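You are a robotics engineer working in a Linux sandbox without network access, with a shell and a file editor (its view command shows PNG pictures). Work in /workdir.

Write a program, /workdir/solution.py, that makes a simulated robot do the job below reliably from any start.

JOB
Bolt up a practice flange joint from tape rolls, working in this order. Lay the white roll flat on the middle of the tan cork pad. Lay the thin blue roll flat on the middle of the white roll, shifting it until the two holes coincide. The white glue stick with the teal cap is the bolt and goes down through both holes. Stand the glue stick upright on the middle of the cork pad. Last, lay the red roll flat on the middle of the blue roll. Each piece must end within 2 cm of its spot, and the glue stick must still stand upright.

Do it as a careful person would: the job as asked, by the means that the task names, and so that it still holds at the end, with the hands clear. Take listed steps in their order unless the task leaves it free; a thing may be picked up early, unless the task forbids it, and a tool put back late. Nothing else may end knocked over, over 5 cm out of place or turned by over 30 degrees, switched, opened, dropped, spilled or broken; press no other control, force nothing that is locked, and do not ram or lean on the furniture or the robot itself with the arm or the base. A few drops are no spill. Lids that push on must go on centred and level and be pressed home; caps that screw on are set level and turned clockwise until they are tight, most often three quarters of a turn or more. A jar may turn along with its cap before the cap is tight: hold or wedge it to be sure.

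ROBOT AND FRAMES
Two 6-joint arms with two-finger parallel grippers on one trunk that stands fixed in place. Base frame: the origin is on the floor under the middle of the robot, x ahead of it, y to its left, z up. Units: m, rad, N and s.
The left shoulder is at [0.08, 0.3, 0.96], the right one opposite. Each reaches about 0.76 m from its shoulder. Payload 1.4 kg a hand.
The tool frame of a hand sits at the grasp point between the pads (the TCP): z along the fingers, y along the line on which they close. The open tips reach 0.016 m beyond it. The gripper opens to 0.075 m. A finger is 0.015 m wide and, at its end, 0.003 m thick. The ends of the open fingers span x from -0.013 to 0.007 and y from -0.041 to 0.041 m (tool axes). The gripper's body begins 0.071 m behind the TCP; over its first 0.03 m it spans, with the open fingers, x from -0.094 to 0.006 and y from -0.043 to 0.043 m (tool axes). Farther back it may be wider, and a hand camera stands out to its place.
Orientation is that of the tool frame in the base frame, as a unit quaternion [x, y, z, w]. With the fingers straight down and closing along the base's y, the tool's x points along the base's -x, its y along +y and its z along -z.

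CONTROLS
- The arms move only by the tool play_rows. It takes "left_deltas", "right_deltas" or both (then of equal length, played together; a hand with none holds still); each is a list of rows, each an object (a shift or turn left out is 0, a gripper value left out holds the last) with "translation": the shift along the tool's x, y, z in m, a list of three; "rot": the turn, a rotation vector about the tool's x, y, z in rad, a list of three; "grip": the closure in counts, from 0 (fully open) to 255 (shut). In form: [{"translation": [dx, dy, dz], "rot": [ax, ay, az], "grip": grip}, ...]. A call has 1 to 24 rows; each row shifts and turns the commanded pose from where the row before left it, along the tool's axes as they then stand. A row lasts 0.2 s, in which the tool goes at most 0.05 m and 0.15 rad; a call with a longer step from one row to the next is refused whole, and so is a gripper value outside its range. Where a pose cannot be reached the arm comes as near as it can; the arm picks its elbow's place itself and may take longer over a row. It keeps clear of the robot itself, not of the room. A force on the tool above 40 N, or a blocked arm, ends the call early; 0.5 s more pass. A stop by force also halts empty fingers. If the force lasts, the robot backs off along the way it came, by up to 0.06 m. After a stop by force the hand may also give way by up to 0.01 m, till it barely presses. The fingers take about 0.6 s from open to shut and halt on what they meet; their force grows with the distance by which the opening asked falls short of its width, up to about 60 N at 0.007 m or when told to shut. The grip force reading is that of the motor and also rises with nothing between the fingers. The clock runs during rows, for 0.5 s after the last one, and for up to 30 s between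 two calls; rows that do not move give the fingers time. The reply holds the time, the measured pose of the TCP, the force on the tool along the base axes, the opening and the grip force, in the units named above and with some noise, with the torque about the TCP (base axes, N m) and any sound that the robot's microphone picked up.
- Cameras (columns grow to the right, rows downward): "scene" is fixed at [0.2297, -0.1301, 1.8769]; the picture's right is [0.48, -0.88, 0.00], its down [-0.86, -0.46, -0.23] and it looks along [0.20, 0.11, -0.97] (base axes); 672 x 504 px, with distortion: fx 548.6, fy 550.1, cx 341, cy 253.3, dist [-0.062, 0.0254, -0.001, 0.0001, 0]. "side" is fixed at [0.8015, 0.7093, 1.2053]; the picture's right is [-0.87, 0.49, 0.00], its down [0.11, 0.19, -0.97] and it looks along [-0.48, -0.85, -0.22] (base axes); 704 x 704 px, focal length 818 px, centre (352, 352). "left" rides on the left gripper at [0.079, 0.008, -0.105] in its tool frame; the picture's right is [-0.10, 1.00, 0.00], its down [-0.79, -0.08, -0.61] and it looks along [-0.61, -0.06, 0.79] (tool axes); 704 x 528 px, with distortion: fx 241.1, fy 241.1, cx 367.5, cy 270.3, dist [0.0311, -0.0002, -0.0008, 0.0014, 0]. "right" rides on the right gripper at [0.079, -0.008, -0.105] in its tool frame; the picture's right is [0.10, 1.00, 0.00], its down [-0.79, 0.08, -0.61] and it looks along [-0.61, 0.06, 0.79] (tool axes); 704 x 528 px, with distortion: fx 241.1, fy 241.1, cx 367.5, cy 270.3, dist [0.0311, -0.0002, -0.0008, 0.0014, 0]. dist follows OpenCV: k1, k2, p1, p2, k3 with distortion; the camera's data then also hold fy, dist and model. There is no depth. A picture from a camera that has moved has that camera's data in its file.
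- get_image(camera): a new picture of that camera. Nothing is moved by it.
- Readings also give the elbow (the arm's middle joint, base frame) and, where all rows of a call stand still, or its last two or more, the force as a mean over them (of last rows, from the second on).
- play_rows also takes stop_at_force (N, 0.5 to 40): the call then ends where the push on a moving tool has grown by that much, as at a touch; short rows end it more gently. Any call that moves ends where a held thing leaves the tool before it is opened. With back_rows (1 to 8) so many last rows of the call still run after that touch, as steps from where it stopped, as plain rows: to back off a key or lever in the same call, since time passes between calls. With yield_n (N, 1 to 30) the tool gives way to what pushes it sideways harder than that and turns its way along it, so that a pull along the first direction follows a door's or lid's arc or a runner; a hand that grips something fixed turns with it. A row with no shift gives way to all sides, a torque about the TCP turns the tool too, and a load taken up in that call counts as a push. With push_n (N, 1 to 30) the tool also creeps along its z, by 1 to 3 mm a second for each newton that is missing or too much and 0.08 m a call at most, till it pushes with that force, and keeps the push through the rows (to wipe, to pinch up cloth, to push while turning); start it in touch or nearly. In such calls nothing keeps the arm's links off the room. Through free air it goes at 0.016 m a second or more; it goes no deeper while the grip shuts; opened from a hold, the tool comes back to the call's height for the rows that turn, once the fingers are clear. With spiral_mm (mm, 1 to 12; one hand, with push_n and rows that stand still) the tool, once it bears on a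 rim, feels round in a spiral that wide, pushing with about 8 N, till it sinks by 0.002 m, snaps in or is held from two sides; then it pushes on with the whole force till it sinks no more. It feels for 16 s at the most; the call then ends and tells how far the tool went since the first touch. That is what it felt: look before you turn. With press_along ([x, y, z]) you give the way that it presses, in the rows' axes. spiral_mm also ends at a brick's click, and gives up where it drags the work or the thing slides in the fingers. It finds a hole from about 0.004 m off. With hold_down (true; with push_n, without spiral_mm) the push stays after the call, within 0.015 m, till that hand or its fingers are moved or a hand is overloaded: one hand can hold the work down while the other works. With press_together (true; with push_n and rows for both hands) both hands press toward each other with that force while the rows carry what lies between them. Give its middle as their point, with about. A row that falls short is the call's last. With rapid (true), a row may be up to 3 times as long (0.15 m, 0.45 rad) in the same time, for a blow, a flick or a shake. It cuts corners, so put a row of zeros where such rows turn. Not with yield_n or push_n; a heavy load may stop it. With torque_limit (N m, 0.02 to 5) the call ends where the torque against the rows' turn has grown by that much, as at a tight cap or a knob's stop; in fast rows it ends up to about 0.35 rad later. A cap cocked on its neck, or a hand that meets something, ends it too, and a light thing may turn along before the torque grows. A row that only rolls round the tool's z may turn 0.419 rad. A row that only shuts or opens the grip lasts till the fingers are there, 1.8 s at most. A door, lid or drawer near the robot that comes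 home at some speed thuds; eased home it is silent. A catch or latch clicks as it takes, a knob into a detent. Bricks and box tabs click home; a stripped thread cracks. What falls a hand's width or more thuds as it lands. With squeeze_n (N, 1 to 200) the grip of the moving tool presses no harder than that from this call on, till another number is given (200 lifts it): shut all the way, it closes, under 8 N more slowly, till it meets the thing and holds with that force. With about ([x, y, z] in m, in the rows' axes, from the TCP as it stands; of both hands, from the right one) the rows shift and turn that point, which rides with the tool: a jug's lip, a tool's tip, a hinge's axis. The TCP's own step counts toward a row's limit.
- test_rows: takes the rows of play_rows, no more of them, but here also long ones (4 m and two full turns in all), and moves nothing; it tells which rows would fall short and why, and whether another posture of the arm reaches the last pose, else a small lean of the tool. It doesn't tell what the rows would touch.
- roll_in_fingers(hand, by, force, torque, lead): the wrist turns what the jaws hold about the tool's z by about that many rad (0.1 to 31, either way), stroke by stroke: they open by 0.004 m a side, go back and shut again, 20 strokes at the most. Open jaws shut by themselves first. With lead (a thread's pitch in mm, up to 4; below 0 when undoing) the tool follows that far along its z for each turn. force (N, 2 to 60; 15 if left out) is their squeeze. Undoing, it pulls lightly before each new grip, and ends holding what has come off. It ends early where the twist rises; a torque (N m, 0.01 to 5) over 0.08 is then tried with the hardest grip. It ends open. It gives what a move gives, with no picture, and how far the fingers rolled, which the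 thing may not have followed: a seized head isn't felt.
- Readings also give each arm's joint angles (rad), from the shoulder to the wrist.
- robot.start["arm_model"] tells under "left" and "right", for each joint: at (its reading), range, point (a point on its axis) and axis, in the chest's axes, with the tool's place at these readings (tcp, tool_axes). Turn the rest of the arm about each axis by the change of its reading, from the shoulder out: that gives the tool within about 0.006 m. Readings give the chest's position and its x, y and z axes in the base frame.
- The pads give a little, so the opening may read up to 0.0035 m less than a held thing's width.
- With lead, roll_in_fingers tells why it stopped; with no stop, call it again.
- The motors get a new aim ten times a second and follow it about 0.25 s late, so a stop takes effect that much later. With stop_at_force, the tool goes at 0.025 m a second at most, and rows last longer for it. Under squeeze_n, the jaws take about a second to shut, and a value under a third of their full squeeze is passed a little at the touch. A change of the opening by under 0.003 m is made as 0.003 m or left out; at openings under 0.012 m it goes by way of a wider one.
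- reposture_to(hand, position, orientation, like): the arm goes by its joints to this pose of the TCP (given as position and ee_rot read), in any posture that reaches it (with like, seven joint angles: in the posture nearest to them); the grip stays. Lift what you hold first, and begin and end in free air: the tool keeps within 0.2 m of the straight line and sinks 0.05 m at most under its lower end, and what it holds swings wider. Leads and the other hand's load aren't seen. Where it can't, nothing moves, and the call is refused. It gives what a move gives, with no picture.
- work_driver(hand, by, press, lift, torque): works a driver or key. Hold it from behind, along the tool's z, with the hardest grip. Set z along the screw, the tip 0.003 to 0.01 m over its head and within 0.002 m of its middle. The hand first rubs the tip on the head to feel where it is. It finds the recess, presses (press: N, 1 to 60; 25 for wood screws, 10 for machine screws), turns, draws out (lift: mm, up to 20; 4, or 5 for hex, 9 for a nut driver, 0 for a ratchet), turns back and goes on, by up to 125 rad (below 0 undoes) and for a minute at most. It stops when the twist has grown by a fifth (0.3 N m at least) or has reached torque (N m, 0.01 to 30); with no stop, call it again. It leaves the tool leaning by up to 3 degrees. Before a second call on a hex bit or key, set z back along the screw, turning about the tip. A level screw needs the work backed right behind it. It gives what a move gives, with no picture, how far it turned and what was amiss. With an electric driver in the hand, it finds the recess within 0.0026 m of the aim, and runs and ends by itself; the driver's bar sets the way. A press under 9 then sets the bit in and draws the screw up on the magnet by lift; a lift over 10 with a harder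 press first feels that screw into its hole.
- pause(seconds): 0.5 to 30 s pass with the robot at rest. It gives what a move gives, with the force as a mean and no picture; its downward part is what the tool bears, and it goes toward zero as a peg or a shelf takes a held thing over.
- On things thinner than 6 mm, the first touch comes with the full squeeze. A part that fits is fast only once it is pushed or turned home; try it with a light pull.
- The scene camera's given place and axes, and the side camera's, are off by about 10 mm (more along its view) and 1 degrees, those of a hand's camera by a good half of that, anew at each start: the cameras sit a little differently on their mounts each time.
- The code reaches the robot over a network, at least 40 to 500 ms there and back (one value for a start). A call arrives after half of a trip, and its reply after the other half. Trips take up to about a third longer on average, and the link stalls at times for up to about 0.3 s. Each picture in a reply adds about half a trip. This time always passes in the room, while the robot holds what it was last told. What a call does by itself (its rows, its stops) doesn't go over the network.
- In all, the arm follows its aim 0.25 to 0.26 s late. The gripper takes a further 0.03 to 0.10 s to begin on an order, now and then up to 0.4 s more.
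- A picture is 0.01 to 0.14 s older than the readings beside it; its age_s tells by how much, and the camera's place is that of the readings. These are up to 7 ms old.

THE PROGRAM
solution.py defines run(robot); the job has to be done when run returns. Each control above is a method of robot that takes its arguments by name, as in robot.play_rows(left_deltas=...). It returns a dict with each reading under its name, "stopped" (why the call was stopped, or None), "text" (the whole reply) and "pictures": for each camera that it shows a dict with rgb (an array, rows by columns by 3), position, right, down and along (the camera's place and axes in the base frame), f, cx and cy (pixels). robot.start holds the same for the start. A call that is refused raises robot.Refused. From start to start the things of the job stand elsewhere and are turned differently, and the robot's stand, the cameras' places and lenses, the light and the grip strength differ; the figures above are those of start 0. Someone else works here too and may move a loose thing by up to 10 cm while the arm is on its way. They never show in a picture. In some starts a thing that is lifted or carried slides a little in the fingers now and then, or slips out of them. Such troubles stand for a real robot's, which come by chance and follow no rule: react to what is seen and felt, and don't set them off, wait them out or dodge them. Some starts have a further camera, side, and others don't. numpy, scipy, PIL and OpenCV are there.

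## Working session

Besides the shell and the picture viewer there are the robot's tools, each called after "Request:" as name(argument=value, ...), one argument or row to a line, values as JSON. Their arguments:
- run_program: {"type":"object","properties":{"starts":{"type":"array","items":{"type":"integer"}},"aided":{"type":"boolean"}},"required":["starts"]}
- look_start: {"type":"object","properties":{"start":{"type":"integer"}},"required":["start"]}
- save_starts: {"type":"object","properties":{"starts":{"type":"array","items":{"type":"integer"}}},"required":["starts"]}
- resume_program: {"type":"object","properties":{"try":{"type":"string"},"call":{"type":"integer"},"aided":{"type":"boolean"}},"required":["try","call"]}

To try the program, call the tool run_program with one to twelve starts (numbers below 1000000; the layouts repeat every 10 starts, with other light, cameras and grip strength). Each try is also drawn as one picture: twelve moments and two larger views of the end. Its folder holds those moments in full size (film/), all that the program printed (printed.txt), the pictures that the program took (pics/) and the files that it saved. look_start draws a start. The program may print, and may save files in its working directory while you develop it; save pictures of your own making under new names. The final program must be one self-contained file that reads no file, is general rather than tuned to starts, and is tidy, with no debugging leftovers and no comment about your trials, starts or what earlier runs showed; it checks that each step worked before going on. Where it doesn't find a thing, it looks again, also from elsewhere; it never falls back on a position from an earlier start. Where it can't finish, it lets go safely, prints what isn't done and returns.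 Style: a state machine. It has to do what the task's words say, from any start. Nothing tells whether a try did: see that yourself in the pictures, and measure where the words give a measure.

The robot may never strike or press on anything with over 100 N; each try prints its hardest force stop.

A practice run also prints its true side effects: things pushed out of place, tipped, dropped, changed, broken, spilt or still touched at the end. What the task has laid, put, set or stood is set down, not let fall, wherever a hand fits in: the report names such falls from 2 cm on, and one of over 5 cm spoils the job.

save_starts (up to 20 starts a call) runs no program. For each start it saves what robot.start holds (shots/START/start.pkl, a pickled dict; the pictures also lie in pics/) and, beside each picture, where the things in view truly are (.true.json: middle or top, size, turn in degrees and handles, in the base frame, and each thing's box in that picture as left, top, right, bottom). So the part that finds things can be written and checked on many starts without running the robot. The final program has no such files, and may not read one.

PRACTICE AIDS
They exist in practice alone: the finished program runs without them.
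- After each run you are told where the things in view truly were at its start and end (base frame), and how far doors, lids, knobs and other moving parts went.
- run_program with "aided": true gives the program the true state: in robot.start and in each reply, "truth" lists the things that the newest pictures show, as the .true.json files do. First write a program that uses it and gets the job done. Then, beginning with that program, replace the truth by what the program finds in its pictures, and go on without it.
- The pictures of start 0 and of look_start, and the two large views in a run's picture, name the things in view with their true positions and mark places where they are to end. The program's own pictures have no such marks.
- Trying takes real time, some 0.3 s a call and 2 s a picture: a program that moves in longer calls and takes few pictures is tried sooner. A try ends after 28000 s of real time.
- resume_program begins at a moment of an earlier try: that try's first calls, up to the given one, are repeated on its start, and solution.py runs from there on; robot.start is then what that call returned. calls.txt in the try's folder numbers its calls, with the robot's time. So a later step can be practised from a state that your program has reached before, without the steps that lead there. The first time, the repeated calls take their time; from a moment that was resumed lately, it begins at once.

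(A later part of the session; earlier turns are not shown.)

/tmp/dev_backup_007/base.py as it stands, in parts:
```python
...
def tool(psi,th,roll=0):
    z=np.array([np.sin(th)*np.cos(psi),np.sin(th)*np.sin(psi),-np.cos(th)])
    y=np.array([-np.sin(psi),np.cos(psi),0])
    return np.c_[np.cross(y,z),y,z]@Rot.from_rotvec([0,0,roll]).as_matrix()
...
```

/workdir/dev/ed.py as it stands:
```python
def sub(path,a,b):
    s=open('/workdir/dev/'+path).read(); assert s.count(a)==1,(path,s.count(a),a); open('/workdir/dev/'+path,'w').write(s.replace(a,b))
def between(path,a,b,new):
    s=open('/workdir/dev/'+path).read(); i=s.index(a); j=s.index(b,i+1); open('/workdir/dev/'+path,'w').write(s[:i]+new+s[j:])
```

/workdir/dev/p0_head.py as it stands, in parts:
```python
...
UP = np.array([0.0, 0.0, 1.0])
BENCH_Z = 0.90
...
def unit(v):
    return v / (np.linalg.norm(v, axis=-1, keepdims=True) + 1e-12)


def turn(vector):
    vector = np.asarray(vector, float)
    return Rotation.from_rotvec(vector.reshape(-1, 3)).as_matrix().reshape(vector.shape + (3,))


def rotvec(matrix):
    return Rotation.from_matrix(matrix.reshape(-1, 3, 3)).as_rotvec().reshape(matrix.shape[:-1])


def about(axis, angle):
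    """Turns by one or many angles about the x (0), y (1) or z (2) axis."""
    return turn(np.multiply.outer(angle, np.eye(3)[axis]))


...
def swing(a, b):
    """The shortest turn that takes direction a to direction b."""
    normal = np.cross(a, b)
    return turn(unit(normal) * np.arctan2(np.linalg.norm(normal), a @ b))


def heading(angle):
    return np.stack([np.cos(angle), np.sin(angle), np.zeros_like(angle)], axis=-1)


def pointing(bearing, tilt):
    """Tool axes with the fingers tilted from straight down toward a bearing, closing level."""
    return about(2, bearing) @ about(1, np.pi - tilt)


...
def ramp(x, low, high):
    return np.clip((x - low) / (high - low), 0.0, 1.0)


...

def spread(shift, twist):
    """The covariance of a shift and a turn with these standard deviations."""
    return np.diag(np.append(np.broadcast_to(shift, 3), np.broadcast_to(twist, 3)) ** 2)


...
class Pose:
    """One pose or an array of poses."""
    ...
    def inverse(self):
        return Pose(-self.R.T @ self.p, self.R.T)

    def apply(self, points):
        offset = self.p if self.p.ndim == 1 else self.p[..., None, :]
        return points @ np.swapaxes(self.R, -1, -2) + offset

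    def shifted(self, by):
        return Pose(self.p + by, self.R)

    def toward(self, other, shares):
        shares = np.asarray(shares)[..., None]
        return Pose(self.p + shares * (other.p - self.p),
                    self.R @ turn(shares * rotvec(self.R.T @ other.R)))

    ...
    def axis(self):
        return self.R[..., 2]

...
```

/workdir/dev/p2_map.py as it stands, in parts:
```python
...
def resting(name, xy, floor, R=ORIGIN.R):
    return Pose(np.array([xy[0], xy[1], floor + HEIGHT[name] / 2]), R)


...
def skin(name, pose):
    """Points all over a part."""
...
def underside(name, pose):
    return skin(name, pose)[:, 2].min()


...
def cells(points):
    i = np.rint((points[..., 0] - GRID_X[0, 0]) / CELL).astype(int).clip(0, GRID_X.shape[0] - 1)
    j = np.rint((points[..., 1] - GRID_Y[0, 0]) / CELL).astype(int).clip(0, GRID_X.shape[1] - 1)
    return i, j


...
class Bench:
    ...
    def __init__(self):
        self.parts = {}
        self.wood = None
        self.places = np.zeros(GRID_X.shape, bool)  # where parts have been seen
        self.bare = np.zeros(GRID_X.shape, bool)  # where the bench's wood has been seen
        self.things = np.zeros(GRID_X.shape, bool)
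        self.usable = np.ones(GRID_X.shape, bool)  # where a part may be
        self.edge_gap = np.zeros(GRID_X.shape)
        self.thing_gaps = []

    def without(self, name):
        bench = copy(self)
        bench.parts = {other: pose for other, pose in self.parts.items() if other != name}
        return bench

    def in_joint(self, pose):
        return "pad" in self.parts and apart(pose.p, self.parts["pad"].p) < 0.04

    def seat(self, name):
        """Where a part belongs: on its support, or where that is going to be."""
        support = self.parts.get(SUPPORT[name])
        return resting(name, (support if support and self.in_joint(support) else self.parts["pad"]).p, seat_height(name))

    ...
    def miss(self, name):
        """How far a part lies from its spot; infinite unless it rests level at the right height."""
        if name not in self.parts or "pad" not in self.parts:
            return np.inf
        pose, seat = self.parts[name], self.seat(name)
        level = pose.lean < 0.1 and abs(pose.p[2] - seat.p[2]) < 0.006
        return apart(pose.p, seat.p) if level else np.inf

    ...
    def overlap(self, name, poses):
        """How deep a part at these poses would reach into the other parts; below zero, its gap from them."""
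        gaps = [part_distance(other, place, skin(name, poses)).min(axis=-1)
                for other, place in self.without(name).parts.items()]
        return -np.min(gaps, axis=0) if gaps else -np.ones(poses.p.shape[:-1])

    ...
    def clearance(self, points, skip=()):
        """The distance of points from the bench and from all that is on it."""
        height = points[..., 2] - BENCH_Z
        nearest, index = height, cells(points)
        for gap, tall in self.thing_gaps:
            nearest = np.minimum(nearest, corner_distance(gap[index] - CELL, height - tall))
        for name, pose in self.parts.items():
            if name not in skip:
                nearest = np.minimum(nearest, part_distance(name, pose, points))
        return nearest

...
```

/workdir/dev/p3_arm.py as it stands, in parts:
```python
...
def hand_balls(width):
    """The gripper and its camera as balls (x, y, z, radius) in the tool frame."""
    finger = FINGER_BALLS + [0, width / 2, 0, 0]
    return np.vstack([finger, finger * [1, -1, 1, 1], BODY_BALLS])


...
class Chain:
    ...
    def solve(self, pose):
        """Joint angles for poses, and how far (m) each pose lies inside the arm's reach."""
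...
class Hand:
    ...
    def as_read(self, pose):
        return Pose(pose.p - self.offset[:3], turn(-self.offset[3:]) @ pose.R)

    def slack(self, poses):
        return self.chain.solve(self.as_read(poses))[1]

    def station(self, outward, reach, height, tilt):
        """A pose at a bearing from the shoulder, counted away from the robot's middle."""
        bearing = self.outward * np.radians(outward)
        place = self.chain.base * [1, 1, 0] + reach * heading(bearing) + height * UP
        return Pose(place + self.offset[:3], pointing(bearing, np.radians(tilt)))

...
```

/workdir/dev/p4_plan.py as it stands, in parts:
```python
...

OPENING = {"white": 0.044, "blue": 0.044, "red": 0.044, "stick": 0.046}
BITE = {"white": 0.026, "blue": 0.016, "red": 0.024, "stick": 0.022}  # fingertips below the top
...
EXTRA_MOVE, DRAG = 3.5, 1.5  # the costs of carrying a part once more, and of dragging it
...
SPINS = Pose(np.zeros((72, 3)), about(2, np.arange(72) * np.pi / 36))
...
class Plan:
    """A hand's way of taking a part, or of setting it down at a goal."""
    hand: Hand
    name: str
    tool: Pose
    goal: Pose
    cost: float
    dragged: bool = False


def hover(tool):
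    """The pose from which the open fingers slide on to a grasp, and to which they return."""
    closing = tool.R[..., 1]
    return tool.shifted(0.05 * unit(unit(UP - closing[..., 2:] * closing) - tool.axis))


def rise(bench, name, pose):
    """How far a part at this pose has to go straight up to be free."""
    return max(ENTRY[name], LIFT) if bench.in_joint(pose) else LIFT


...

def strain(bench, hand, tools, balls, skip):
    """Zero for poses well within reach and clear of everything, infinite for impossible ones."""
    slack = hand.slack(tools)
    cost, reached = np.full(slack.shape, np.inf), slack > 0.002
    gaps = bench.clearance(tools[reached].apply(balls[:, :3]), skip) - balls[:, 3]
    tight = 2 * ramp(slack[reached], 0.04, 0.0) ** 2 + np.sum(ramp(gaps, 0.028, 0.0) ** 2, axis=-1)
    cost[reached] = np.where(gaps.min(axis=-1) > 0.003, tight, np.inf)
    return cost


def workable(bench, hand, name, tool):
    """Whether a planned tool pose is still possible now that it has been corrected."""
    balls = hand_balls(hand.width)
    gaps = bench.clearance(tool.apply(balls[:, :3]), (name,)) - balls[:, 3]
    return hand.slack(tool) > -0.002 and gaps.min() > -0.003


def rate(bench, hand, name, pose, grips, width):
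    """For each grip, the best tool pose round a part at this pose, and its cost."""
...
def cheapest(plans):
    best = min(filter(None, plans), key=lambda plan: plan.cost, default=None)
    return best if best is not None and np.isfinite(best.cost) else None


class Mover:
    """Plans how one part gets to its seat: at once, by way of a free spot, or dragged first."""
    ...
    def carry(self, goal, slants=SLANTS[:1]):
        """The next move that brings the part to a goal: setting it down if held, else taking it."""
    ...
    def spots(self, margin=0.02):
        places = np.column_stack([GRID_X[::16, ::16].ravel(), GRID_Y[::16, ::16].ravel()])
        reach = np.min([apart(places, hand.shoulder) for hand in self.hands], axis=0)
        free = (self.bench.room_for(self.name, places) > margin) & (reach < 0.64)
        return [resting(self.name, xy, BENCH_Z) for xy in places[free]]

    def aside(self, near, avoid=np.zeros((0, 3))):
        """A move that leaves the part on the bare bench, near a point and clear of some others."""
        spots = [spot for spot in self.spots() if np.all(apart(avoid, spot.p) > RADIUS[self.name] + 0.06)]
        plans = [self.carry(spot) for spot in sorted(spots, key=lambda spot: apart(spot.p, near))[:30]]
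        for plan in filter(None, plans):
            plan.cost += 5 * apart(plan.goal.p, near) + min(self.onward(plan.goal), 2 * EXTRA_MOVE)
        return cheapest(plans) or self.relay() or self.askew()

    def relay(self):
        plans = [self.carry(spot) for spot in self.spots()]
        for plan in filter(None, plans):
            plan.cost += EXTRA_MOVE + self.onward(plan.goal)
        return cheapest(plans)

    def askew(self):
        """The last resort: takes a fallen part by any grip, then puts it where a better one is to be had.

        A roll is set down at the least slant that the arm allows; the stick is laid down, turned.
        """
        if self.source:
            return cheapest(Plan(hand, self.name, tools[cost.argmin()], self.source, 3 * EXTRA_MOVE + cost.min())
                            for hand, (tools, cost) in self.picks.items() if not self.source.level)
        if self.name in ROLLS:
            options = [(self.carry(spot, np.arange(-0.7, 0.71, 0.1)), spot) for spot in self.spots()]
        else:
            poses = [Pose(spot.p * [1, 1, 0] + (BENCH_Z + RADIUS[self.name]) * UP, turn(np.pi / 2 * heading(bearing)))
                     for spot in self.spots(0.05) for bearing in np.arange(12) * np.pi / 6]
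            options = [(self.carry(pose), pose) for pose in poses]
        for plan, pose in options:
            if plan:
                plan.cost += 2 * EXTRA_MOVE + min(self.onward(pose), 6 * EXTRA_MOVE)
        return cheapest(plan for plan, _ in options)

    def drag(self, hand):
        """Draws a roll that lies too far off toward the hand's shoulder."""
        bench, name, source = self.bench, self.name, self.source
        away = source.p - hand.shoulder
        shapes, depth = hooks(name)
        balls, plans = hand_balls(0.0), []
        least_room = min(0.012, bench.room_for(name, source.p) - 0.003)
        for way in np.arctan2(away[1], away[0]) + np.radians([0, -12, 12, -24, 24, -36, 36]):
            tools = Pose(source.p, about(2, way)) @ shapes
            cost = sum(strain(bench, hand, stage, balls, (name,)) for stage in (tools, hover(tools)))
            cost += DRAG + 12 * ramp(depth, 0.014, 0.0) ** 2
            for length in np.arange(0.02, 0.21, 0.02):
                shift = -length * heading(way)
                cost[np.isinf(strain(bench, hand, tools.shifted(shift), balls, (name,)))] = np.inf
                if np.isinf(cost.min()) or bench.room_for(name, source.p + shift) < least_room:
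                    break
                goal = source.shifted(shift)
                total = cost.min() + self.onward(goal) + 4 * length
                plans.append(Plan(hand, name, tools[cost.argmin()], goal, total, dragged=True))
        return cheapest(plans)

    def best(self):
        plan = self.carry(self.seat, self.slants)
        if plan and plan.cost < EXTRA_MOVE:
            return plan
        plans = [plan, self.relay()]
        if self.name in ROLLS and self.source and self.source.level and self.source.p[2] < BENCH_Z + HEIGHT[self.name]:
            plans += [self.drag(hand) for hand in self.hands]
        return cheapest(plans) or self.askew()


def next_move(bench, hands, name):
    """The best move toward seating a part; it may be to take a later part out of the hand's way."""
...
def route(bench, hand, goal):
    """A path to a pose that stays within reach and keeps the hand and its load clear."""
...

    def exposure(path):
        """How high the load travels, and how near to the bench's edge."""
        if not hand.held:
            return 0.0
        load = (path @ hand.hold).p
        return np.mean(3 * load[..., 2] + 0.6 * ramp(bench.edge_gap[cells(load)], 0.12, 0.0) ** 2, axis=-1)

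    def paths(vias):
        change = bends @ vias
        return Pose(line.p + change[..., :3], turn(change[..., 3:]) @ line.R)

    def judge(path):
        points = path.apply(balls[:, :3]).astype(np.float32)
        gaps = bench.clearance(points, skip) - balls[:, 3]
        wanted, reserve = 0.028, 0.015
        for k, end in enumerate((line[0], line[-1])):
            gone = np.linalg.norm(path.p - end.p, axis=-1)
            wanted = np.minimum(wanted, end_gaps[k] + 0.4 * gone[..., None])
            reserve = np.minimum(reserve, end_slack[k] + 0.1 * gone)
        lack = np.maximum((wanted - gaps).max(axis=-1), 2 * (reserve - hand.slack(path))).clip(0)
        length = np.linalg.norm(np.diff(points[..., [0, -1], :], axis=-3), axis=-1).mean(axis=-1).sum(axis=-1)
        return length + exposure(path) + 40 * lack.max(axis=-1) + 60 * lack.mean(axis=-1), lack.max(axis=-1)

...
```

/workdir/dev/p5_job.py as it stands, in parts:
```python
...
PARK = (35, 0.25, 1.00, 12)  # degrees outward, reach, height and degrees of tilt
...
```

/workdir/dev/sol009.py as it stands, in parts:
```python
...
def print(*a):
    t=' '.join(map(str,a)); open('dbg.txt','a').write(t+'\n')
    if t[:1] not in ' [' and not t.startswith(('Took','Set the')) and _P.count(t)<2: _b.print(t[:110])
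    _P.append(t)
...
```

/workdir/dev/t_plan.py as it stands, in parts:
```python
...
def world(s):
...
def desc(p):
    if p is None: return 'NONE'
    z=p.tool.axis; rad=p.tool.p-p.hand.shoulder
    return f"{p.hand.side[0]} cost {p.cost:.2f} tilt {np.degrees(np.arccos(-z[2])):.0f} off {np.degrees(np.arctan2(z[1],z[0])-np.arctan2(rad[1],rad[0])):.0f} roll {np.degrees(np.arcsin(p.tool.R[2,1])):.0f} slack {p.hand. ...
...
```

```bash
cd /workdir/dev; export OMP_NUM_THREADS=1; cat lib.py | head -20; cat > t_lying.py <<'E'
from t_plan import *
def simulate(b,hands,most=10):
    out=[]
    for it in range(most):
        p=next_move(b,hands,'stick')
        if p is None: return False,out+['NONE']
        h=p.hand
        if h.held:
            b.parts[p.name]=p.goal if p.goal.lean>1 else resting(p.name,p.goal.p,underside(p.name,p.goal)); h.held=None
            out.append(f"put{'L' if p.goal.lean>1 else 'U'}({p.goal.p[0]:.2f},{p.goal.p[1]:.2f},{p.cost:.0f})")
            if b.miss('stick')<.01: return True,out
        elif p.dragged:
            b.parts[p.name]=p.goal; out.append('drag')
        else:
            h.held,h.hold=p.name,p.tool.inverse()@b.parts.pop(p.name); h.width=.024
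            out.append(f"{h.side[0]}:{p.name[0]}({p.cost:.0f})")
    return False,out
if __name__=='__main__':
  ok=n=0
  for s in map(int,sys.argv[2:]):
    b,hands=world(s); src=b.parts['stick'].p
    for k in('white','blue'): b.parts[k]=b.seat(k)
    rng=np.random.default_rng(s); base=dict(b.parts); j=0
    while j<int(sys.argv[1]):
        u=rng.uniform(0,.7); xy=(src+u*(b.parts['pad'].p-src))[:2]+rng.normal(size=2)*.05+[.02,0]; yaw=rng.uniform(0,2*np.pi)
        pose=Pose(np.array([*xy,BENCH_Z+.0121]),turn(np.pi/2*heading(yaw)))
        b.parts=dict(base); sk=skin('stick',pose)
        if b.edge_gap[cells(pose.p)]<.015 or b.overlap('stick',pose)>0 or b.thing_gaps[0][0][cells(sk)].min()<.002: continue
        j+=1; b.parts['stick']=pose
        for h in hands: h.held=None
        t0=time.time(); r,out=simulate(b,hands); ok+=r; n+=1
        print(s,xy.round(2),'cap',int(np.degrees(np.arctan2(pose.axis[1],pose.axis[0]))),r,' '.join(out),round(time.time()-t0),flush=True)
  print(ok,n)
E
(timeout 550 python3 t_lying.py 5 0 1 2 3 4 > /tmp/a.txt &  timeout 550 python3 t_lying.py 5 5 6 7 8 9 > /tmp/b.txt; wait); cat /tmp/a.txt /tmp/b.txt
```

```text
import glob,pickle,json,sys,time
for _f in sorted(glob.glob('/workdir/dev/p[0-9]_*.py')): exec(compile(open(_f).read(),_f,'exec'))
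np.set_printoptions(precision=4,suppress=True,linewidth=170)
from mont import mont
def overlay(im,view,model,pose,col=(0,255,0)):
    pts,px,n,c,cr=laid_out(view,model,pose)
    off,w=find_edges(view,px,n,c,cr,2.5)
    for p,o,ww,s in zip(px,off,w,view.shows(px)):
        if s: cv2.circle(im,tuple(np.rint(p*16).astype(int).tolist()),18,col if (ww>.5 and abs(o)<1.5) else (255,0,255),-1,cv2.LINE_AA,4)
    return im
def bgr(pic): return np.ascontiguousarray(pic['rgb'][...,::-1])
def tcp_pose(l,n): return Pose(np.array(l[n+'_position']),Rotation.from_quat(l[n+'_ee_rot']).as_matrix())
0 [0.46 0.16] cap -84 False l:s(15) putL(0.48,0.10,30) l:s(16) putL(0.48,0.10,30) l:s(16) putL(0.48,0.10,30) l:s(16) putL(0.48,0.10,30) l:s(16) putL(0.48,0.10,30) 5
0 [0.49 0.15] cap 172 True r:s(7) putU(0.47,-0.04,1) 2
0 [0.46 0.1 ] cap 62 True l:s(13) putU(0.44,0.10,5) r:s(1) putU(0.47,-0.04,1) 1
0 [0.47 0.09] cap -96 False l:s(16) putL(0.48,0.10,29) l:s(15) putL(0.48,0.10,29) l:s(15) putL(0.48,0.10,29) l:s(15) putL(0.48,0.10,29) l:s(15) putL(0.48,0.10,29) 7
0 [0.45 0.2 ] cap 38 False l:s(18) putL(0.48,0.10,30) l:s(16) putL(0.48,0.10,30) l:s(16) putL(0.48,0.10,30) l:s(16) putL(0.48,0.10,30) l:s(16) putL(0.48,0.10,30) 5
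1 [0.6  0.12] cap -108 False NONE 0
1 [0.53 0.1 ] cap 4 False l:s(20) putL(0.56,0.18,29) l:s(16) putL(0.56,0.18,29) l:s(16) putL(0.56,0.18,29) l:s(16) putL(0.56,0.18,29) l:s(16) putL(0.56,0.18,29) 4
1 [0.56 0.14] cap -96 False l:s(31) putL(0.56,0.18,31) l:s(20) putL(0.56,0.14,29) l:s(17) putL(0.56,0.18,29) l:s(16) putL(0.56,0.18,29) l:s(16) putL(0.56,0.18,29) 4
1 [0.56 0.24] cap 134 False NONE 0
1 [0.68 0.11] cap -75 False NONE 0
2 [0.52 0.16] cap -56 False l:s(16) NONE 1
2 [0.62 0.1 ] cap -70 False NONE 0
2 [0.52 0.23] cap -35 False l:s(15) NONE 1
2 [0.54 0.04] cap -22 False l:s(20) putL(0.56,0.10,29) l:s(17) putL(0.56,0.10,29) l:s(17) putL(0.56,0.10,29) l:s(17) putL(0.56,0.10,29) l:s(17) putL(0.56,0.10,29) 4
2 [0.6  0.11] cap 56 False NONE 0
3 [ 0.78 -0.04] cap 96 False NONE 0
3 [ 0.56 -0.07] cap -105 True r:s(12) putU(0.56,-0.30,6) r:s(2) putU(0.64,-0.11,1) 1
3 [0.57 0.04] cap 15 False l:s(18) putL(0.56,0.02,29) l:s(18) putL(0.56,0.02,29) l:s(18) putL(0.56,0.02,29) l:s(18) putL(0.56,0.02,29) l:s(18) putL(0.56,0.02,29) 5
3 [0.64 0.05] cap 23 False NONE 0
3 [0.65 0.04] cap -171 True r:s(12) putU(0.56,-0.30,6) r:s(2) putU(0.64,-0.11,1) 1
4 [0.6  0.17] cap -60 False l:s(18) putL(0.64,0.18,30) l:s(18) putL(0.64,0.18,30) l:s(18) putL(0.64,0.18,30) l:s(18) putL(0.64,0.18,30) l:s(18) putL(0.64,0.18,30) 2
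4 [0.6  0.11] cap -27 False l:s(22) putL(0.64,0.18,30) l:s(18) putL(0.64,0.18,30) l:s(18) putL(0.64,0.18,30) l:s(18) putL(0.64,0.18,30) l:s(18) putL(0.64,0.18,30) 2
4 [0.66 0.06] cap 129 True l:s(16) putU(0.60,0.26,8) l:s(2) putU(0.60,0.01,1) 0
4 [0.57 0.14] cap -41 False l:s(17) NONE 0
4 [0.59 0.16] cap 75 False NONE 0
5 25
5 [0.58 0.28] cap -73 False l:s(18) putL(0.60,0.22,29) l:s(17) putL(0.60,0.22,29) l:s(17) putL(0.60,0.22,29) l:s(17) putL(0.60,0.22,29) l:s(17) putL(0.60,0.22,29) 4
5 [0.65 0.24] cap -146 True l:s(10) putU(0.56,0.30,5) l:s(1) putU(0.53,0.03,1) 1
5 [0.59 0.21] cap -66 False l:s(19) putL(0.60,0.22,29) l:s(17) putL(0.60,0.22,29) l:s(17) putL(0.60,0.22,29) l:s(17) putL(0.60,0.22,29) l:s(17) putL(0.60,0.22,29) 3
5 [0.55 0.17] cap 26 False l:s(16) putL(0.60,0.22,34) l:s(17) putL(0.60,0.22,29) l:s(17) putL(0.60,0.22,29) l:s(17) putL(0.60,0.22,29) l:s(17) putL(0.60,0.22,29) 4
5 [0.6  0.13] cap 25 False NONE 0
6 [ 0.57 -0.02] cap 44 False NONE 0
6 [0.47 0.06] cap 28 True l:s(16) putL(0.48,0.22,12) l:s(3) putU(0.45,-0.09,1) 3
6 [0.55 0.09] cap -143 True l:s(6) putU(0.45,-0.09,2) 2
6 [0.44 0.18] cap -167 True r:s(7) putU(0.45,-0.09,2) 2
6 [0.55 0.28] cap 65 False l:s(17) putL(0.48,0.06,29) l:s(16) putL(0.48,0.06,29) l:s(16) putL(0.48,0.06,29) l:s(16) putL(0.48,0.06,29) l:s(16) putL(0.48,0.06,29) 13
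7 [0.58 0.09] cap -8 False l:s(19) putL(0.56,0.22,29) l:s(16) putL(0.56,0.22,29) l:s(16) putL(0.56,0.22,29) l:s(16) putL(0.56,0.22,29) l:s(16) putL(0.56,0.22,29) 4
7 [0.53 0.1 ] cap 10 False l:s(17) putL(0.56,0.22,29) l:s(16) putL(0.56,0.22,29) l:s(16) putL(0.56,0.22,29) l:s(16) putL(0.56,0.22,29) l:s(16) putL(0.56,0.22,29) 4
7 [0.54 0.1 ] cap -74 False l:s(17) putL(0.56,0.22,29) l:s(16) putL(0.56,0.22,29) l:s(16) putL(0.56,0.22,29) l:s(16) putL(0.56,0.22,29) l:s(16) putL(0.56,0.22,29) 4
7 [0.55 0.18] cap -34 False l:s(16) putL(0.56,0.22,29) l:s(16) putL(0.56,0.22,29) l:s(16) putL(0.56,0.22,29) l:s(16) putL(0.56,0.22,29) l:s(16) putL(0.56,0.22,29) 4
7 [0.56 0.16] cap -145 True l:s(7) putU(0.56,-0.02,1) 1
8 [0.59 0.05] cap -166 False NONE 0
8 [0.74 0.19] cap 2 False NONE 0
8 [0.74 0.11] cap 62 False NONE 0
8 [0.73 0.09] cap 142 False NONE 0
8 [0.67 0.16] cap 51 False NONE 0
9 [0.6  0.12] cap -119 False NONE 0
9 [0.56 0.11] cap -66 False l:s(17) NONE 0
9 [0.73 0.26] cap -167 False NONE 0
9 [0.68 0.14] cap 176 True l:s(14) putU(0.60,0.22,8) l:s(2) putU(0.62,-0.02,2) 0
9 [0.62 0.09] cap -94 False NONE 0
6 25
```

```bash
cd /workdir/dev; export OMP_NUM_THREADS=1; rm -rf ../dev_bak013; mkdir -p ../bak014 && cp p[0-9]_*.py shim.py ../bak014/; python3 - <<'E'
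from ed import *
# map: the other hand as an obstacle
sub('p2_map.py','''        self.thing_gaps = []

''','''        self.thing_gaps = []
        self.other_hand = np.zeros((0, 4))  # as balls, while it is over the bench

''')
sub('p2_map.py','''    def in_joint(self, pose):''','''    def beside(self, balls):
        bench = copy(self)
        bench.other_hand = balls
        return bench

    def in_joint(self, pose):''')
sub('p2_map.py','''        nearest, index = height, cells(points)
''','''        nearest, index = np.minimum(height, ball_distance(self.other_hand, points)), cells(points)
''')
sub('p0_head.py','''def spread(shift, twist):''','''def ball_distance(balls, points):
    """Signed distance from the nearest of some balls (x, y, z, radius)."""
    return np.min(np.linalg.norm(points[..., None, :] - balls[:, :3], axis=-1) - balls[:, 3], axis=-1, initial=1.0)


def spread(shift, twist):''')
sub('p0_head.py','''    def shifted(self, by):''','''    def carry(self, balls):
        return np.column_stack([self.apply(balls[:, :3]), balls[:, 3]])

    def shifted(self, by):''')
sub('p4_plan.py','''    """A hand's way of taking a part, or of setting it down at a goal."""''','''    """A hand's way of taking a part, of setting it down at a goal, of dragging it there or taking it over there."""''')
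sub('p4_plan.py','''    dragged: bool = False
''','''    means: str = "carry"
''')
sub('p4_plan.py','total, dragged=True)','total, "drag")')
sub('p4_plan.py','''def strain(bench,''','''def foot_grasps():
    """Grips on the foot of the lying stick, and their costs. Fingers that come down askew square it as they shut."""
    tilt, skew = (grid.ravel() for grid in np.meshgrid(np.radians(np.arange(-156, 157, 8)),
                                                       np.radians([0, -15, 15, -30, 30])))
    R = about(0, skew) @ pointing(0.0, tilt)
    tip = np.column_stack([np.sign(tilt) * (0.008 - 0.0065 * np.abs(np.cos(tilt))), 0 * tilt, 0 * tilt - 0.028])
    return Pose(tip - 0.016 * R[..., 2], R), 12 * skew ** 2


def strain(bench,''')
between('p4_plan.py','    def askew(self):','    def drag(self, hand):','''    def askew(self):
        """Takes a fallen part by a grip that does not suit its seat, so as to get a better one afterwards."""
        plans = []
        for hand in self.hands if self.source and not self.source.level else ():
            grips, grip_cost = foot_grasps() if self.name == "stick" else (self.grips[False], self.grip_costs[False])
            tools, cost = rate(self.bench, hand, self.name, self.source, grips, OPENING[self.name])
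            cost += grip_cost + (2 if self.name == "stick" else 4) * EXTRA_MOVE
            plans.append(Plan(hand, self.name, tools[cost.argmin()], self.source, cost.min()))
        return cheapest(plans)

    def slanted(self):
        """Sets a roll that is held askew down at the least slant that the arm allows."""
        return cheapest(self.carry(spot, np.arange(-0.7, 0.71, 0.1)) for spot in self.spots())

    def hand_over(self):
        """Finds where the free hand can take the stick by its cap from the hand that holds its foot."""
        giver, taker = sorted(self.hands, key=lambda hand: hand.held is None)
        onward = self.grip_costs[True] + np.minimum(self.seat_costs[True][taker], EXTRA_MOVE)
        grips, balls = SPINS @ self.grips[True][onward.argmin()], hand_balls(OPENING[self.name])
        gaps = ball_distance(giver.hold.inverse().carry(balls), grips.apply(balls[:, :3])) - balls[:, 3]
        crowding = np.where(gaps.min(axis=1) > 0.008, np.sum(ramp(gaps, 0.04, 0.0) ** 2, axis=1), np.inf)
        random = np.random.default_rng(2)
        poses = Pose(random.uniform([0.4, -0.25, 1.0], [0.7, 0.25, 1.15], (8000, 3)), turn(random.normal(size=(8000, 3))))
        offers = poses @ giver.hold.inverse()
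        cost = sum(strain(self.bench, giver, stage, giver.balls(), ()) for stage in (offers, hover(offers)))
        cost += 0.5 * np.linalg.norm(rotvec(giver.pose.R.T @ offers.R), axis=1) + 0.5 * poses.lean
        cost += exposure(self.bench, poses.p)
        best = np.argsort(cost)[:500]
        tools = poses[best, None] @ grips[None]
        cost = cost[best, None] + crowding + sum(strain(self.bench, taker, stage, balls, ()) for stage in (tools, hover(tools)))
        k = np.unravel_index(cost.argmin(), cost.shape)
        return cheapest([Plan(taker, self.name, tools[k], poses[best[k[0]]], cost[k], "hand over")])

''')
sub('p4_plan.py','''        return cheapest(plans) or self.relay() or self.askew()
''','''        return cheapest(plans) or self.relay() or self.askew() or self.regrip()
''')
sub('p4_plan.py','''    def slanted(self):
        """Sets a roll that is held askew down at the least slant that the arm allows."""
''','''    def regrip(self):
        """Gets rid of such a grip: the stick is handed over, a roll set down at the least slant possible."""
        if self.source:
            return None
        if self.name == "stick":
            return self.hand_over()
''')
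sub('p4_plan.py','''        plans = [plan, self.relay()]
''','''        plans = [plan, self.relay(), self.askew()]
''')
sub('p4_plan.py','''        return cheapest(plans) or self.askew()

''','''        return cheapest(plans) or self.regrip()

''')
sub('p4_plan.py','''def workable(bench,''','''def exposure(bench, places):
    """The cost of holding a part high up, or near the bench's edge."""
    return 3 * (places[..., 2] - BENCH_Z) + 0.6 * ramp(bench.edge_gap[cells(places)], 0.12, 0.0) ** 2


def workable(bench,''')
between('p4_plan.py','    def exposure(path):','    def paths(vias):','')
sub('p4_plan.py','''        return length + exposure(path) + 40 * lack''','''        risk = exposure(bench, (path @ hand.hold).p).mean(axis=-1) if hand.held else 0.0
        return length + risk + 40 * lack''')
sub('p4_plan.py','"red": 0.044, "stick": 0.046}','"red": 0.044, "stick": 0.052}')
sub('t_lying.py','''        if h.held:
''','''        if p.means=='hand over':
            g,=[x for x in hands if x is not h]; off=p.goal@g.hold.inverse(); T=lambda t:f"{np.degrees(np.arccos(-t.axis[2])):.0f}/{np.degrees(np.arcsin(t.R[2,1])):.0f}"
            out.append(f"pass({p.goal.p.round(2)},lean{np.degrees(p.goal.lean):.0f},g{T(off)},t{T(p.tool)},{p.cost:.1f})")
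            try:
                route(b,g,off); g.reading=g.as_read(off); b.parts['stick']=p.goal
                route(b.beside(off.carry(hand_balls(.024))),h,hover(p.tool)); del b.parts['stick']
                g.held=None; h.held,h.hold='stick',p.tool.inverse()@p.goal; h.reading=h.as_read(p.tool); h.width=.024
                g.reading=g.as_read(hover(off)); route(b.beside(p.tool.carry(h.balls())),g,g.station(*PARK)); g.reading=g.as_read(g.station(*PARK))
            except Trouble as t: return False,out+[str(t)]
        elif h.held:
            try: route(b,h,p.tool.shifted(rise(b,p.name,p.goal)*UP))
            except Trouble as t: return False,out+['place '+str(t)]
            h.reading=h.as_read(h.station(*PARK))
''')
sub('t_lying.py','p.dragged',"p.means=='drag'")
sub('t_lying.py','''            h.held,h.hold=p.name,p.tool.inverse()@b.parts.pop(p.name); h.width=.024
            out.append(f"{h.side[0]}:{p.name[0]}({p.cost:.0f})")''','''            try: route(b,h,hover(p.tool))
            except Trouble as t: return False,out+['pick '+str(t)]
            h.held,h.hold=p.name,p.tool.inverse()@b.parts.pop(p.name); h.width=.024; h.reading=h.as_read(p.tool.shifted(.022*UP))
            sk=np.degrees(np.arcsin(h.hold.axis[1]))
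            if p.name=='stick':
                R=swing(h.hold.axis,unit(h.hold.axis*[1,0,1])); c=np.array([0,0,.016]); h.hold=Pose((c+R@(h.hold.p-c))*[1,0,1],R@h.hold.R)
            out.append(f"{h.side[0]}:{p.name[0]}({p.cost:.0f},skew{sk:.0f},z{h.hold.inverse().p[2]*1e3:.0f})")''')
sub('t_lying.py','for h in hands: h.held=None','for h in hands: h.held=None; h.width=.044; h.reading=h.as_read(h.station(*PARK))')
sub('t_plan.py',"p.dragged","p.means=='drag'")
E
(timeout 570 python3 t_lying.py 5 0 1 2 3 4 > /tmp/a.txt 2>&1 &  timeout 570 python3 t_lying.py 5 5 6 7 8 9 > /tmp/b.txt 2>&1; wait); cat /tmp/a.txt /tmp/b.txt
```

```text
0 [0.46 0.16] cap -84 True l:s(9,skew0,z-37) pass([ 0.56 -0.09  1.02],lean52,g73/7,t63/52,1.2) putU(0.47,-0.04,1) 3
0 [0.49 0.15] cap 172 False pick no clear way for the right hand 2
0 [0.46 0.1 ] cap 62 False l:s(9,skew-0,z-20) pass([0.47 0.23 1.02],lean30,g46/-23,t73/-11,2.2) no clear way for the left hand 2
0 [0.47 0.09] cap -96 True l:s(8,skew-0,z-35) pass([ 0.63 -0.05  1.03],lean40,g82/22,t76/30,1.3) putU(0.47,-0.04,1) 4
0 [0.45 0.2 ] cap 38 True l:s(8,skew0,z-37) pass([0.48 0.06 1.07],lean32,g94/11,t60/30,1.8) putU(0.47,-0.04,1) 4
1 [0.6  0.12] cap -108 False NONE 0
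1 [0.53 0.1 ] cap 4 True l:s(8,skew0,z-37) pass([0.6  0.1  1.03],lean59,g68/17,t82/58,1.5) putU(0.59,0.01,1) 4
1 [0.56 0.14] cap -96 True l:s(11,skew-15,z-37) pass([0.57 0.02 1.06],lean52,g76/19,t92/46,1.3) putU(0.59,0.01,1) 3
1 [0.56 0.24] cap 134 True l:s(15,skew-30,z-18) putU(0.52,0.22,9) l:s(2,skew0,z40) putU(0.59,0.01,1) 1
1 [0.68 0.11] cap -75 False NONE 0
2 [0.52 0.16] cap -56 True l:s(8,skew0,z-37) pass([0.59 0.13 1.03],lean73,g56/23,t71/70,1.3) putU(0.57,-0.06,1) 4
2 [0.62 0.1 ] cap -70 True l:s(9,skew-0,z-40) pass([0.59 0.13 1.03],lean73,g68/13,t71/70,1.2) putU(0.57,-0.06,1) 4
2 [0.52 0.23] cap -35 True l:s(8,skew-0,z-37) pass([0.59 0.13 1.03],lean73,g66/41,t71/70,1.6) putU(0.57,-0.06,1) 4
2 [0.54 0.04] cap -22 True l:s(8,skew0,z-37) pass([ 0.68 -0.04  1.02],lean61,g82/47,t75/61,1.7) putU(0.57,-0.06,1) 4
2 [0.6  0.11] cap 56 True r:s(12,skew15,z-40) pass([ 0.58 -0.08  1.03],lean60,g81/-15,t84/-60,1.3) putU(0.57,-0.06,1) 3
3 [ 0.78 -0.04] cap 96 False NONE 0
3 [ 0.56 -0.07] cap -105 True r:s(13,skew-0,z43) putU(0.56,-0.30,6) r:s(2,skew0,z39) putU(0.64,-0.11,1) 2
3 [0.57 0.04] cap 15 True r:s(8,skew0,z-39) pass([0.59 0.08 1.06],lean65,g70/-19,t88/-47,1.7) putU(0.56,0.14,6) r:s(2,skew0,z39) putU(0.64,-0.11,1) 6
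3 [0.64 0.05] cap 23 True r:s(9,skew-0,z-40) pass([ 0.62 -0.09  1.05],lean61,g84/-27,t90/-33,1.7) putU(0.56,0.14,6) r:s(2,skew0,z39) putU(0.64,-0.11,1) 5
3 [0.65 0.04] cap -171 True l:s(13,skew-0,z43) putU(0.56,0.14,7) r:s(2,skew0,z39) putU(0.64,-0.11,1) 3
4 [0.6  0.17] cap -60 True l:s(8,skew-0,z-39) pass([0.63 0.11 1.04],lean61,g72/11,t84/60,1.3) putU(0.60,0.01,1) 4
4 [0.6  0.11] cap -27 True l:s(8,skew-0,z-37) pass([0.61 0.12 1.01],lean52,g75/18,t81/52,1.5) putU(0.60,0.01,1) 4
4 [0.66 0.06] cap 129 True l:s(18,skew-0,z43) putU(0.60,0.26,8) l:s(2,skew0,z39) putU(0.60,0.01,1) 2
4 [0.57 0.14] cap -41 True l:s(8,skew-0,z-37) pass([0.63 0.11 1.04],lean61,g70/28,t84/60,1.4) putU(0.60,0.01,1) 4
4 [0.59 0.16] cap 75 True l:s(12,skew30,z-16) putU(0.60,0.30,6) l:s(2,skew0,z39) putU(0.60,0.01,1) 2
20 25
5 [0.58 0.28] cap -73 True l:s(12,skew-30,z-35) pass([0.62 0.12 1.02],lean57,g71/33,t76/56,1.4) putU(0.53,0.03,1) 3
5 [0.65 0.24] cap -146 True l:s(10,skew0,z43) putU(0.56,0.30,5) l:s(1,skew0,z42) putU(0.53,0.03,1) 2
5 [0.59 0.21] cap -66 True l:s(9,skew-0,z-37) pass([0.59 0.13 1.03],lean73,g54/18,t71/70,1.3) putU(0.53,0.03,1) 3
5 [0.55 0.17] cap 26 True l:s(9,skew-0,z-37) pass([0.6  0.1  1.01],lean61,g64/10,t74/61,1.7) putU(0.53,0.03,1) 3
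5 [0.6  0.13] cap 25 False NONE 0
6 [ 0.57 -0.02] cap 44 True r:s(14,skew15,z-35) pass([ 0.54 -0.13  1.02],lean45,g75/-18,t97/-17,1.3) putU(0.45,-0.09,1) 4
6 [0.47 0.06] cap 28 True r:s(8,skew-0,z-37) pass([0.47 0.07 1.02],lean79,g47/-14,t75/-75,1.3) putU(0.45,-0.09,1) 4
6 [0.55 0.09] cap -143 True l:s(6,skew0,z38) putU(0.45,-0.09,2) 3
6 [0.44 0.18] cap -167 True r:s(7,skew0,z43) putU(0.45,-0.09,2) 3
6 [0.55 0.28] cap 65 False NONE 1
7 [0.58 0.09] cap -8 True l:s(8,skew-0,z-39) pass([0.56 0.08 1.09],lean35,g102/20,t70/33,1.7) putU(0.56,-0.02,1) 3
7 [0.53 0.1 ] cap 10 True l:s(8,skew-0,z-37) pass([0.58 0.06 1.04],lean45,g79/3,t66/45,1.7) putU(0.56,-0.02,1) 3
7 [0.54 0.1 ] cap -74 True l:s(8,skew0,z-37) pass([0.62 0.05 1.04],lean58,g78/38,t66/57,1.4) putU(0.56,-0.02,1) 4
7 [0.55 0.18] cap -34 True l:s(8,skew0,z-37) pass([0.57 0.14 1.06],lean57,g72/23,t74/57,1.6) putU(0.56,-0.02,1) 4
7 [0.56 0.16] cap -145 False pick no clear way for the left hand 2
8 [0.59 0.05] cap -166 True l:s(9,skew0,z-16) putU(0.56,0.18,6) l:s(2,skew0,z40) putU(0.54,-0.06,1) 2
8 [0.74 0.19] cap 2 True l:s(19,skew30,z-40) pass([0.61 0.04 1.08],lean58,g85/19,t72/58,1.6) putU(0.54,-0.06,1) 4
8 [0.74 0.11] cap 62 False NONE 0
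8 [0.73 0.09] cap 142 False NONE 0
8 [0.67 0.16] cap 51 True l:s(13,skew15,z-40) pass([0.61 0.2  1.04],lean69,g81/40,t96/55,2.1) putU(0.54,-0.06,1) 4
9 [0.6  0.12] cap -119 True l:s(12,skew-30,z-16) putU(0.60,0.22,8) l:s(2,skew0,z38) putU(0.62,-0.02,2) 2
9 [0.56 0.11] cap -66 True l:s(8,skew-0,z-37) pass([ 0.67 -0.06  1.05],lean37,g92/20,t81/35,1.3) putU(0.62,-0.02,1) 5
9 [0.73 0.26] cap -167 False NONE 0
9 [0.68 0.14] cap 176 True l:s(13,skew15,z-15) putU(0.60,0.22,8) l:s(2,skew0,z38) putU(0.62,-0.02,2) 2
9 [0.62 0.09] cap -94 True l:s(13,skew-30,z-39) pass([ 0.65 -0.02  1.09],lean43,g94/22,t92/35,1.4) putU(0.62,-0.02,1) 3
19 25
```

```bash
cd /workdir/dev; export OMP_NUM_THREADS=1; cat > t_ly2.py <<'E'
from t_plan import *
def setup(s,x,y,cap):
    b,hands=world(s)
    for k in('white','blue'): b.parts[k]=b.seat(k)
    b.parts['stick']=Pose(np.array([x,y,BENCH_Z+.0121]),turn(np.pi/2*heading(np.radians(cap+90.))))
    for h in hands: h.width=.044; h.reading=h.as_read(h.station(*PARK))
    return b,hands
if __name__=='__main__':
  for a in [(0,.49,.15,172),(7,.56,.16,-145),(1,.6,.12,-108),(1,.68,.11,-75),(5,.6,.13,25),(6,.55,.28,65),(8,.74,.11,62),(8,.73,.09,142),(9,.73,.26,-167)]:
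    b,hands=setup(*a); p=next_move(b,hands,'stick'); print(a,desc(p),'pad',b.parts['pad'].p[:2],'thing gap',b.thing_gaps[0][0][cells(skin('stick',b.parts['stick']))].min())
    if p:
        h=p.hand; print('   joints',h.chain.solve(hover(p.tool))[0],'line slack',h.slack(h.pose.toward(hover(p.tool),np.linspace(0,1,8))))
    else:
        e=b.without('white').without('blue'); e.thing_gaps=[]; print('   empty:',desc(Mover(e,hands,'stick').askew()))
E
python3 t_ly2.py
```

```text
(0, 0.49, 0.15, 172) r cost 7.59 tilt 35 off -47 roll -7 slack 8 goal [ 0.471 -0.044] pad [ 0.4711 -0.044 ] thing gap 0.02
   joints [ 1.0786  1.026   0.3295  1.2095 -0.512  -1.9748] line slack [ 0.0625  0.06    0.0741  0.0142 -0.1251 -0.1925 -0.0852  0.004 ]
(7, 0.56, 0.16, -145) l cost 7.28 tilt 34 off 62 roll -5 slack 5 goal [ 0.561 -0.018] pad [ 0.5613 -0.0182] thing gap 0.06451744
   joints [-0.6262  0.6445  0.9905  1.1283  0.5848  1.9729] line slack [ 0.0624  0.0763  0.1014  0.0563 -0.0786 -0.2117 -0.1032  0.0134]
(1, 0.6, 0.12, -108) l cost 14.46 tilt 42 off 51 roll -7 slack 23 goal [0.6  0.12] pad [0.5859 0.0117] thing gap 0.087321244
   joints [-0.4272  0.8458  0.5262  1.0845  0.6145 -1.0591] line slack [0.0626 0.0814 0.0987 0.1123 0.1176 0.0891 0.0545 0.0148]
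(1, 0.68, 0.11, -75) NONE pad [0.5859 0.0117] thing gap 0.1083109
   empty: l cost 14.17 tilt 50 off -31 roll -0 slack 20 goal [0.68 0.11]
(5, 0.6, 0.13, 25) NONE pad [0.5287 0.0326] thing gap 0.13612953
   empty: l cost 8.77 tilt 42 off 40 roll -5 slack 63 goal [0.6  0.13]
(6, 0.55, 0.28, 65) l cost 13.35 tilt 42 off 41 roll 0 slack 114 goal [0.55 0.28] pad [ 0.4458 -0.0925] thing gap 0.0145773785
   joints [-0.2668  0.374   1.2823  0.7232  0.5407 -0.7299] line slack [0.0625 0.0811 0.0992 0.116  0.1307 0.1354 0.1192 0.0994]
(8, 0.74, 0.11, 62) NONE pad [ 0.543  -0.0627] thing gap 0.08867074
   empty: NONE
(8, 0.73, 0.09, 142) NONE pad [ 0.543  -0.0627] thing gap 0.084038675
   empty: NONE
(9, 0.73, 0.26, -167) NONE pad [ 0.6202 -0.0241] thing gap 0.0055901697
   empty: NONE
```

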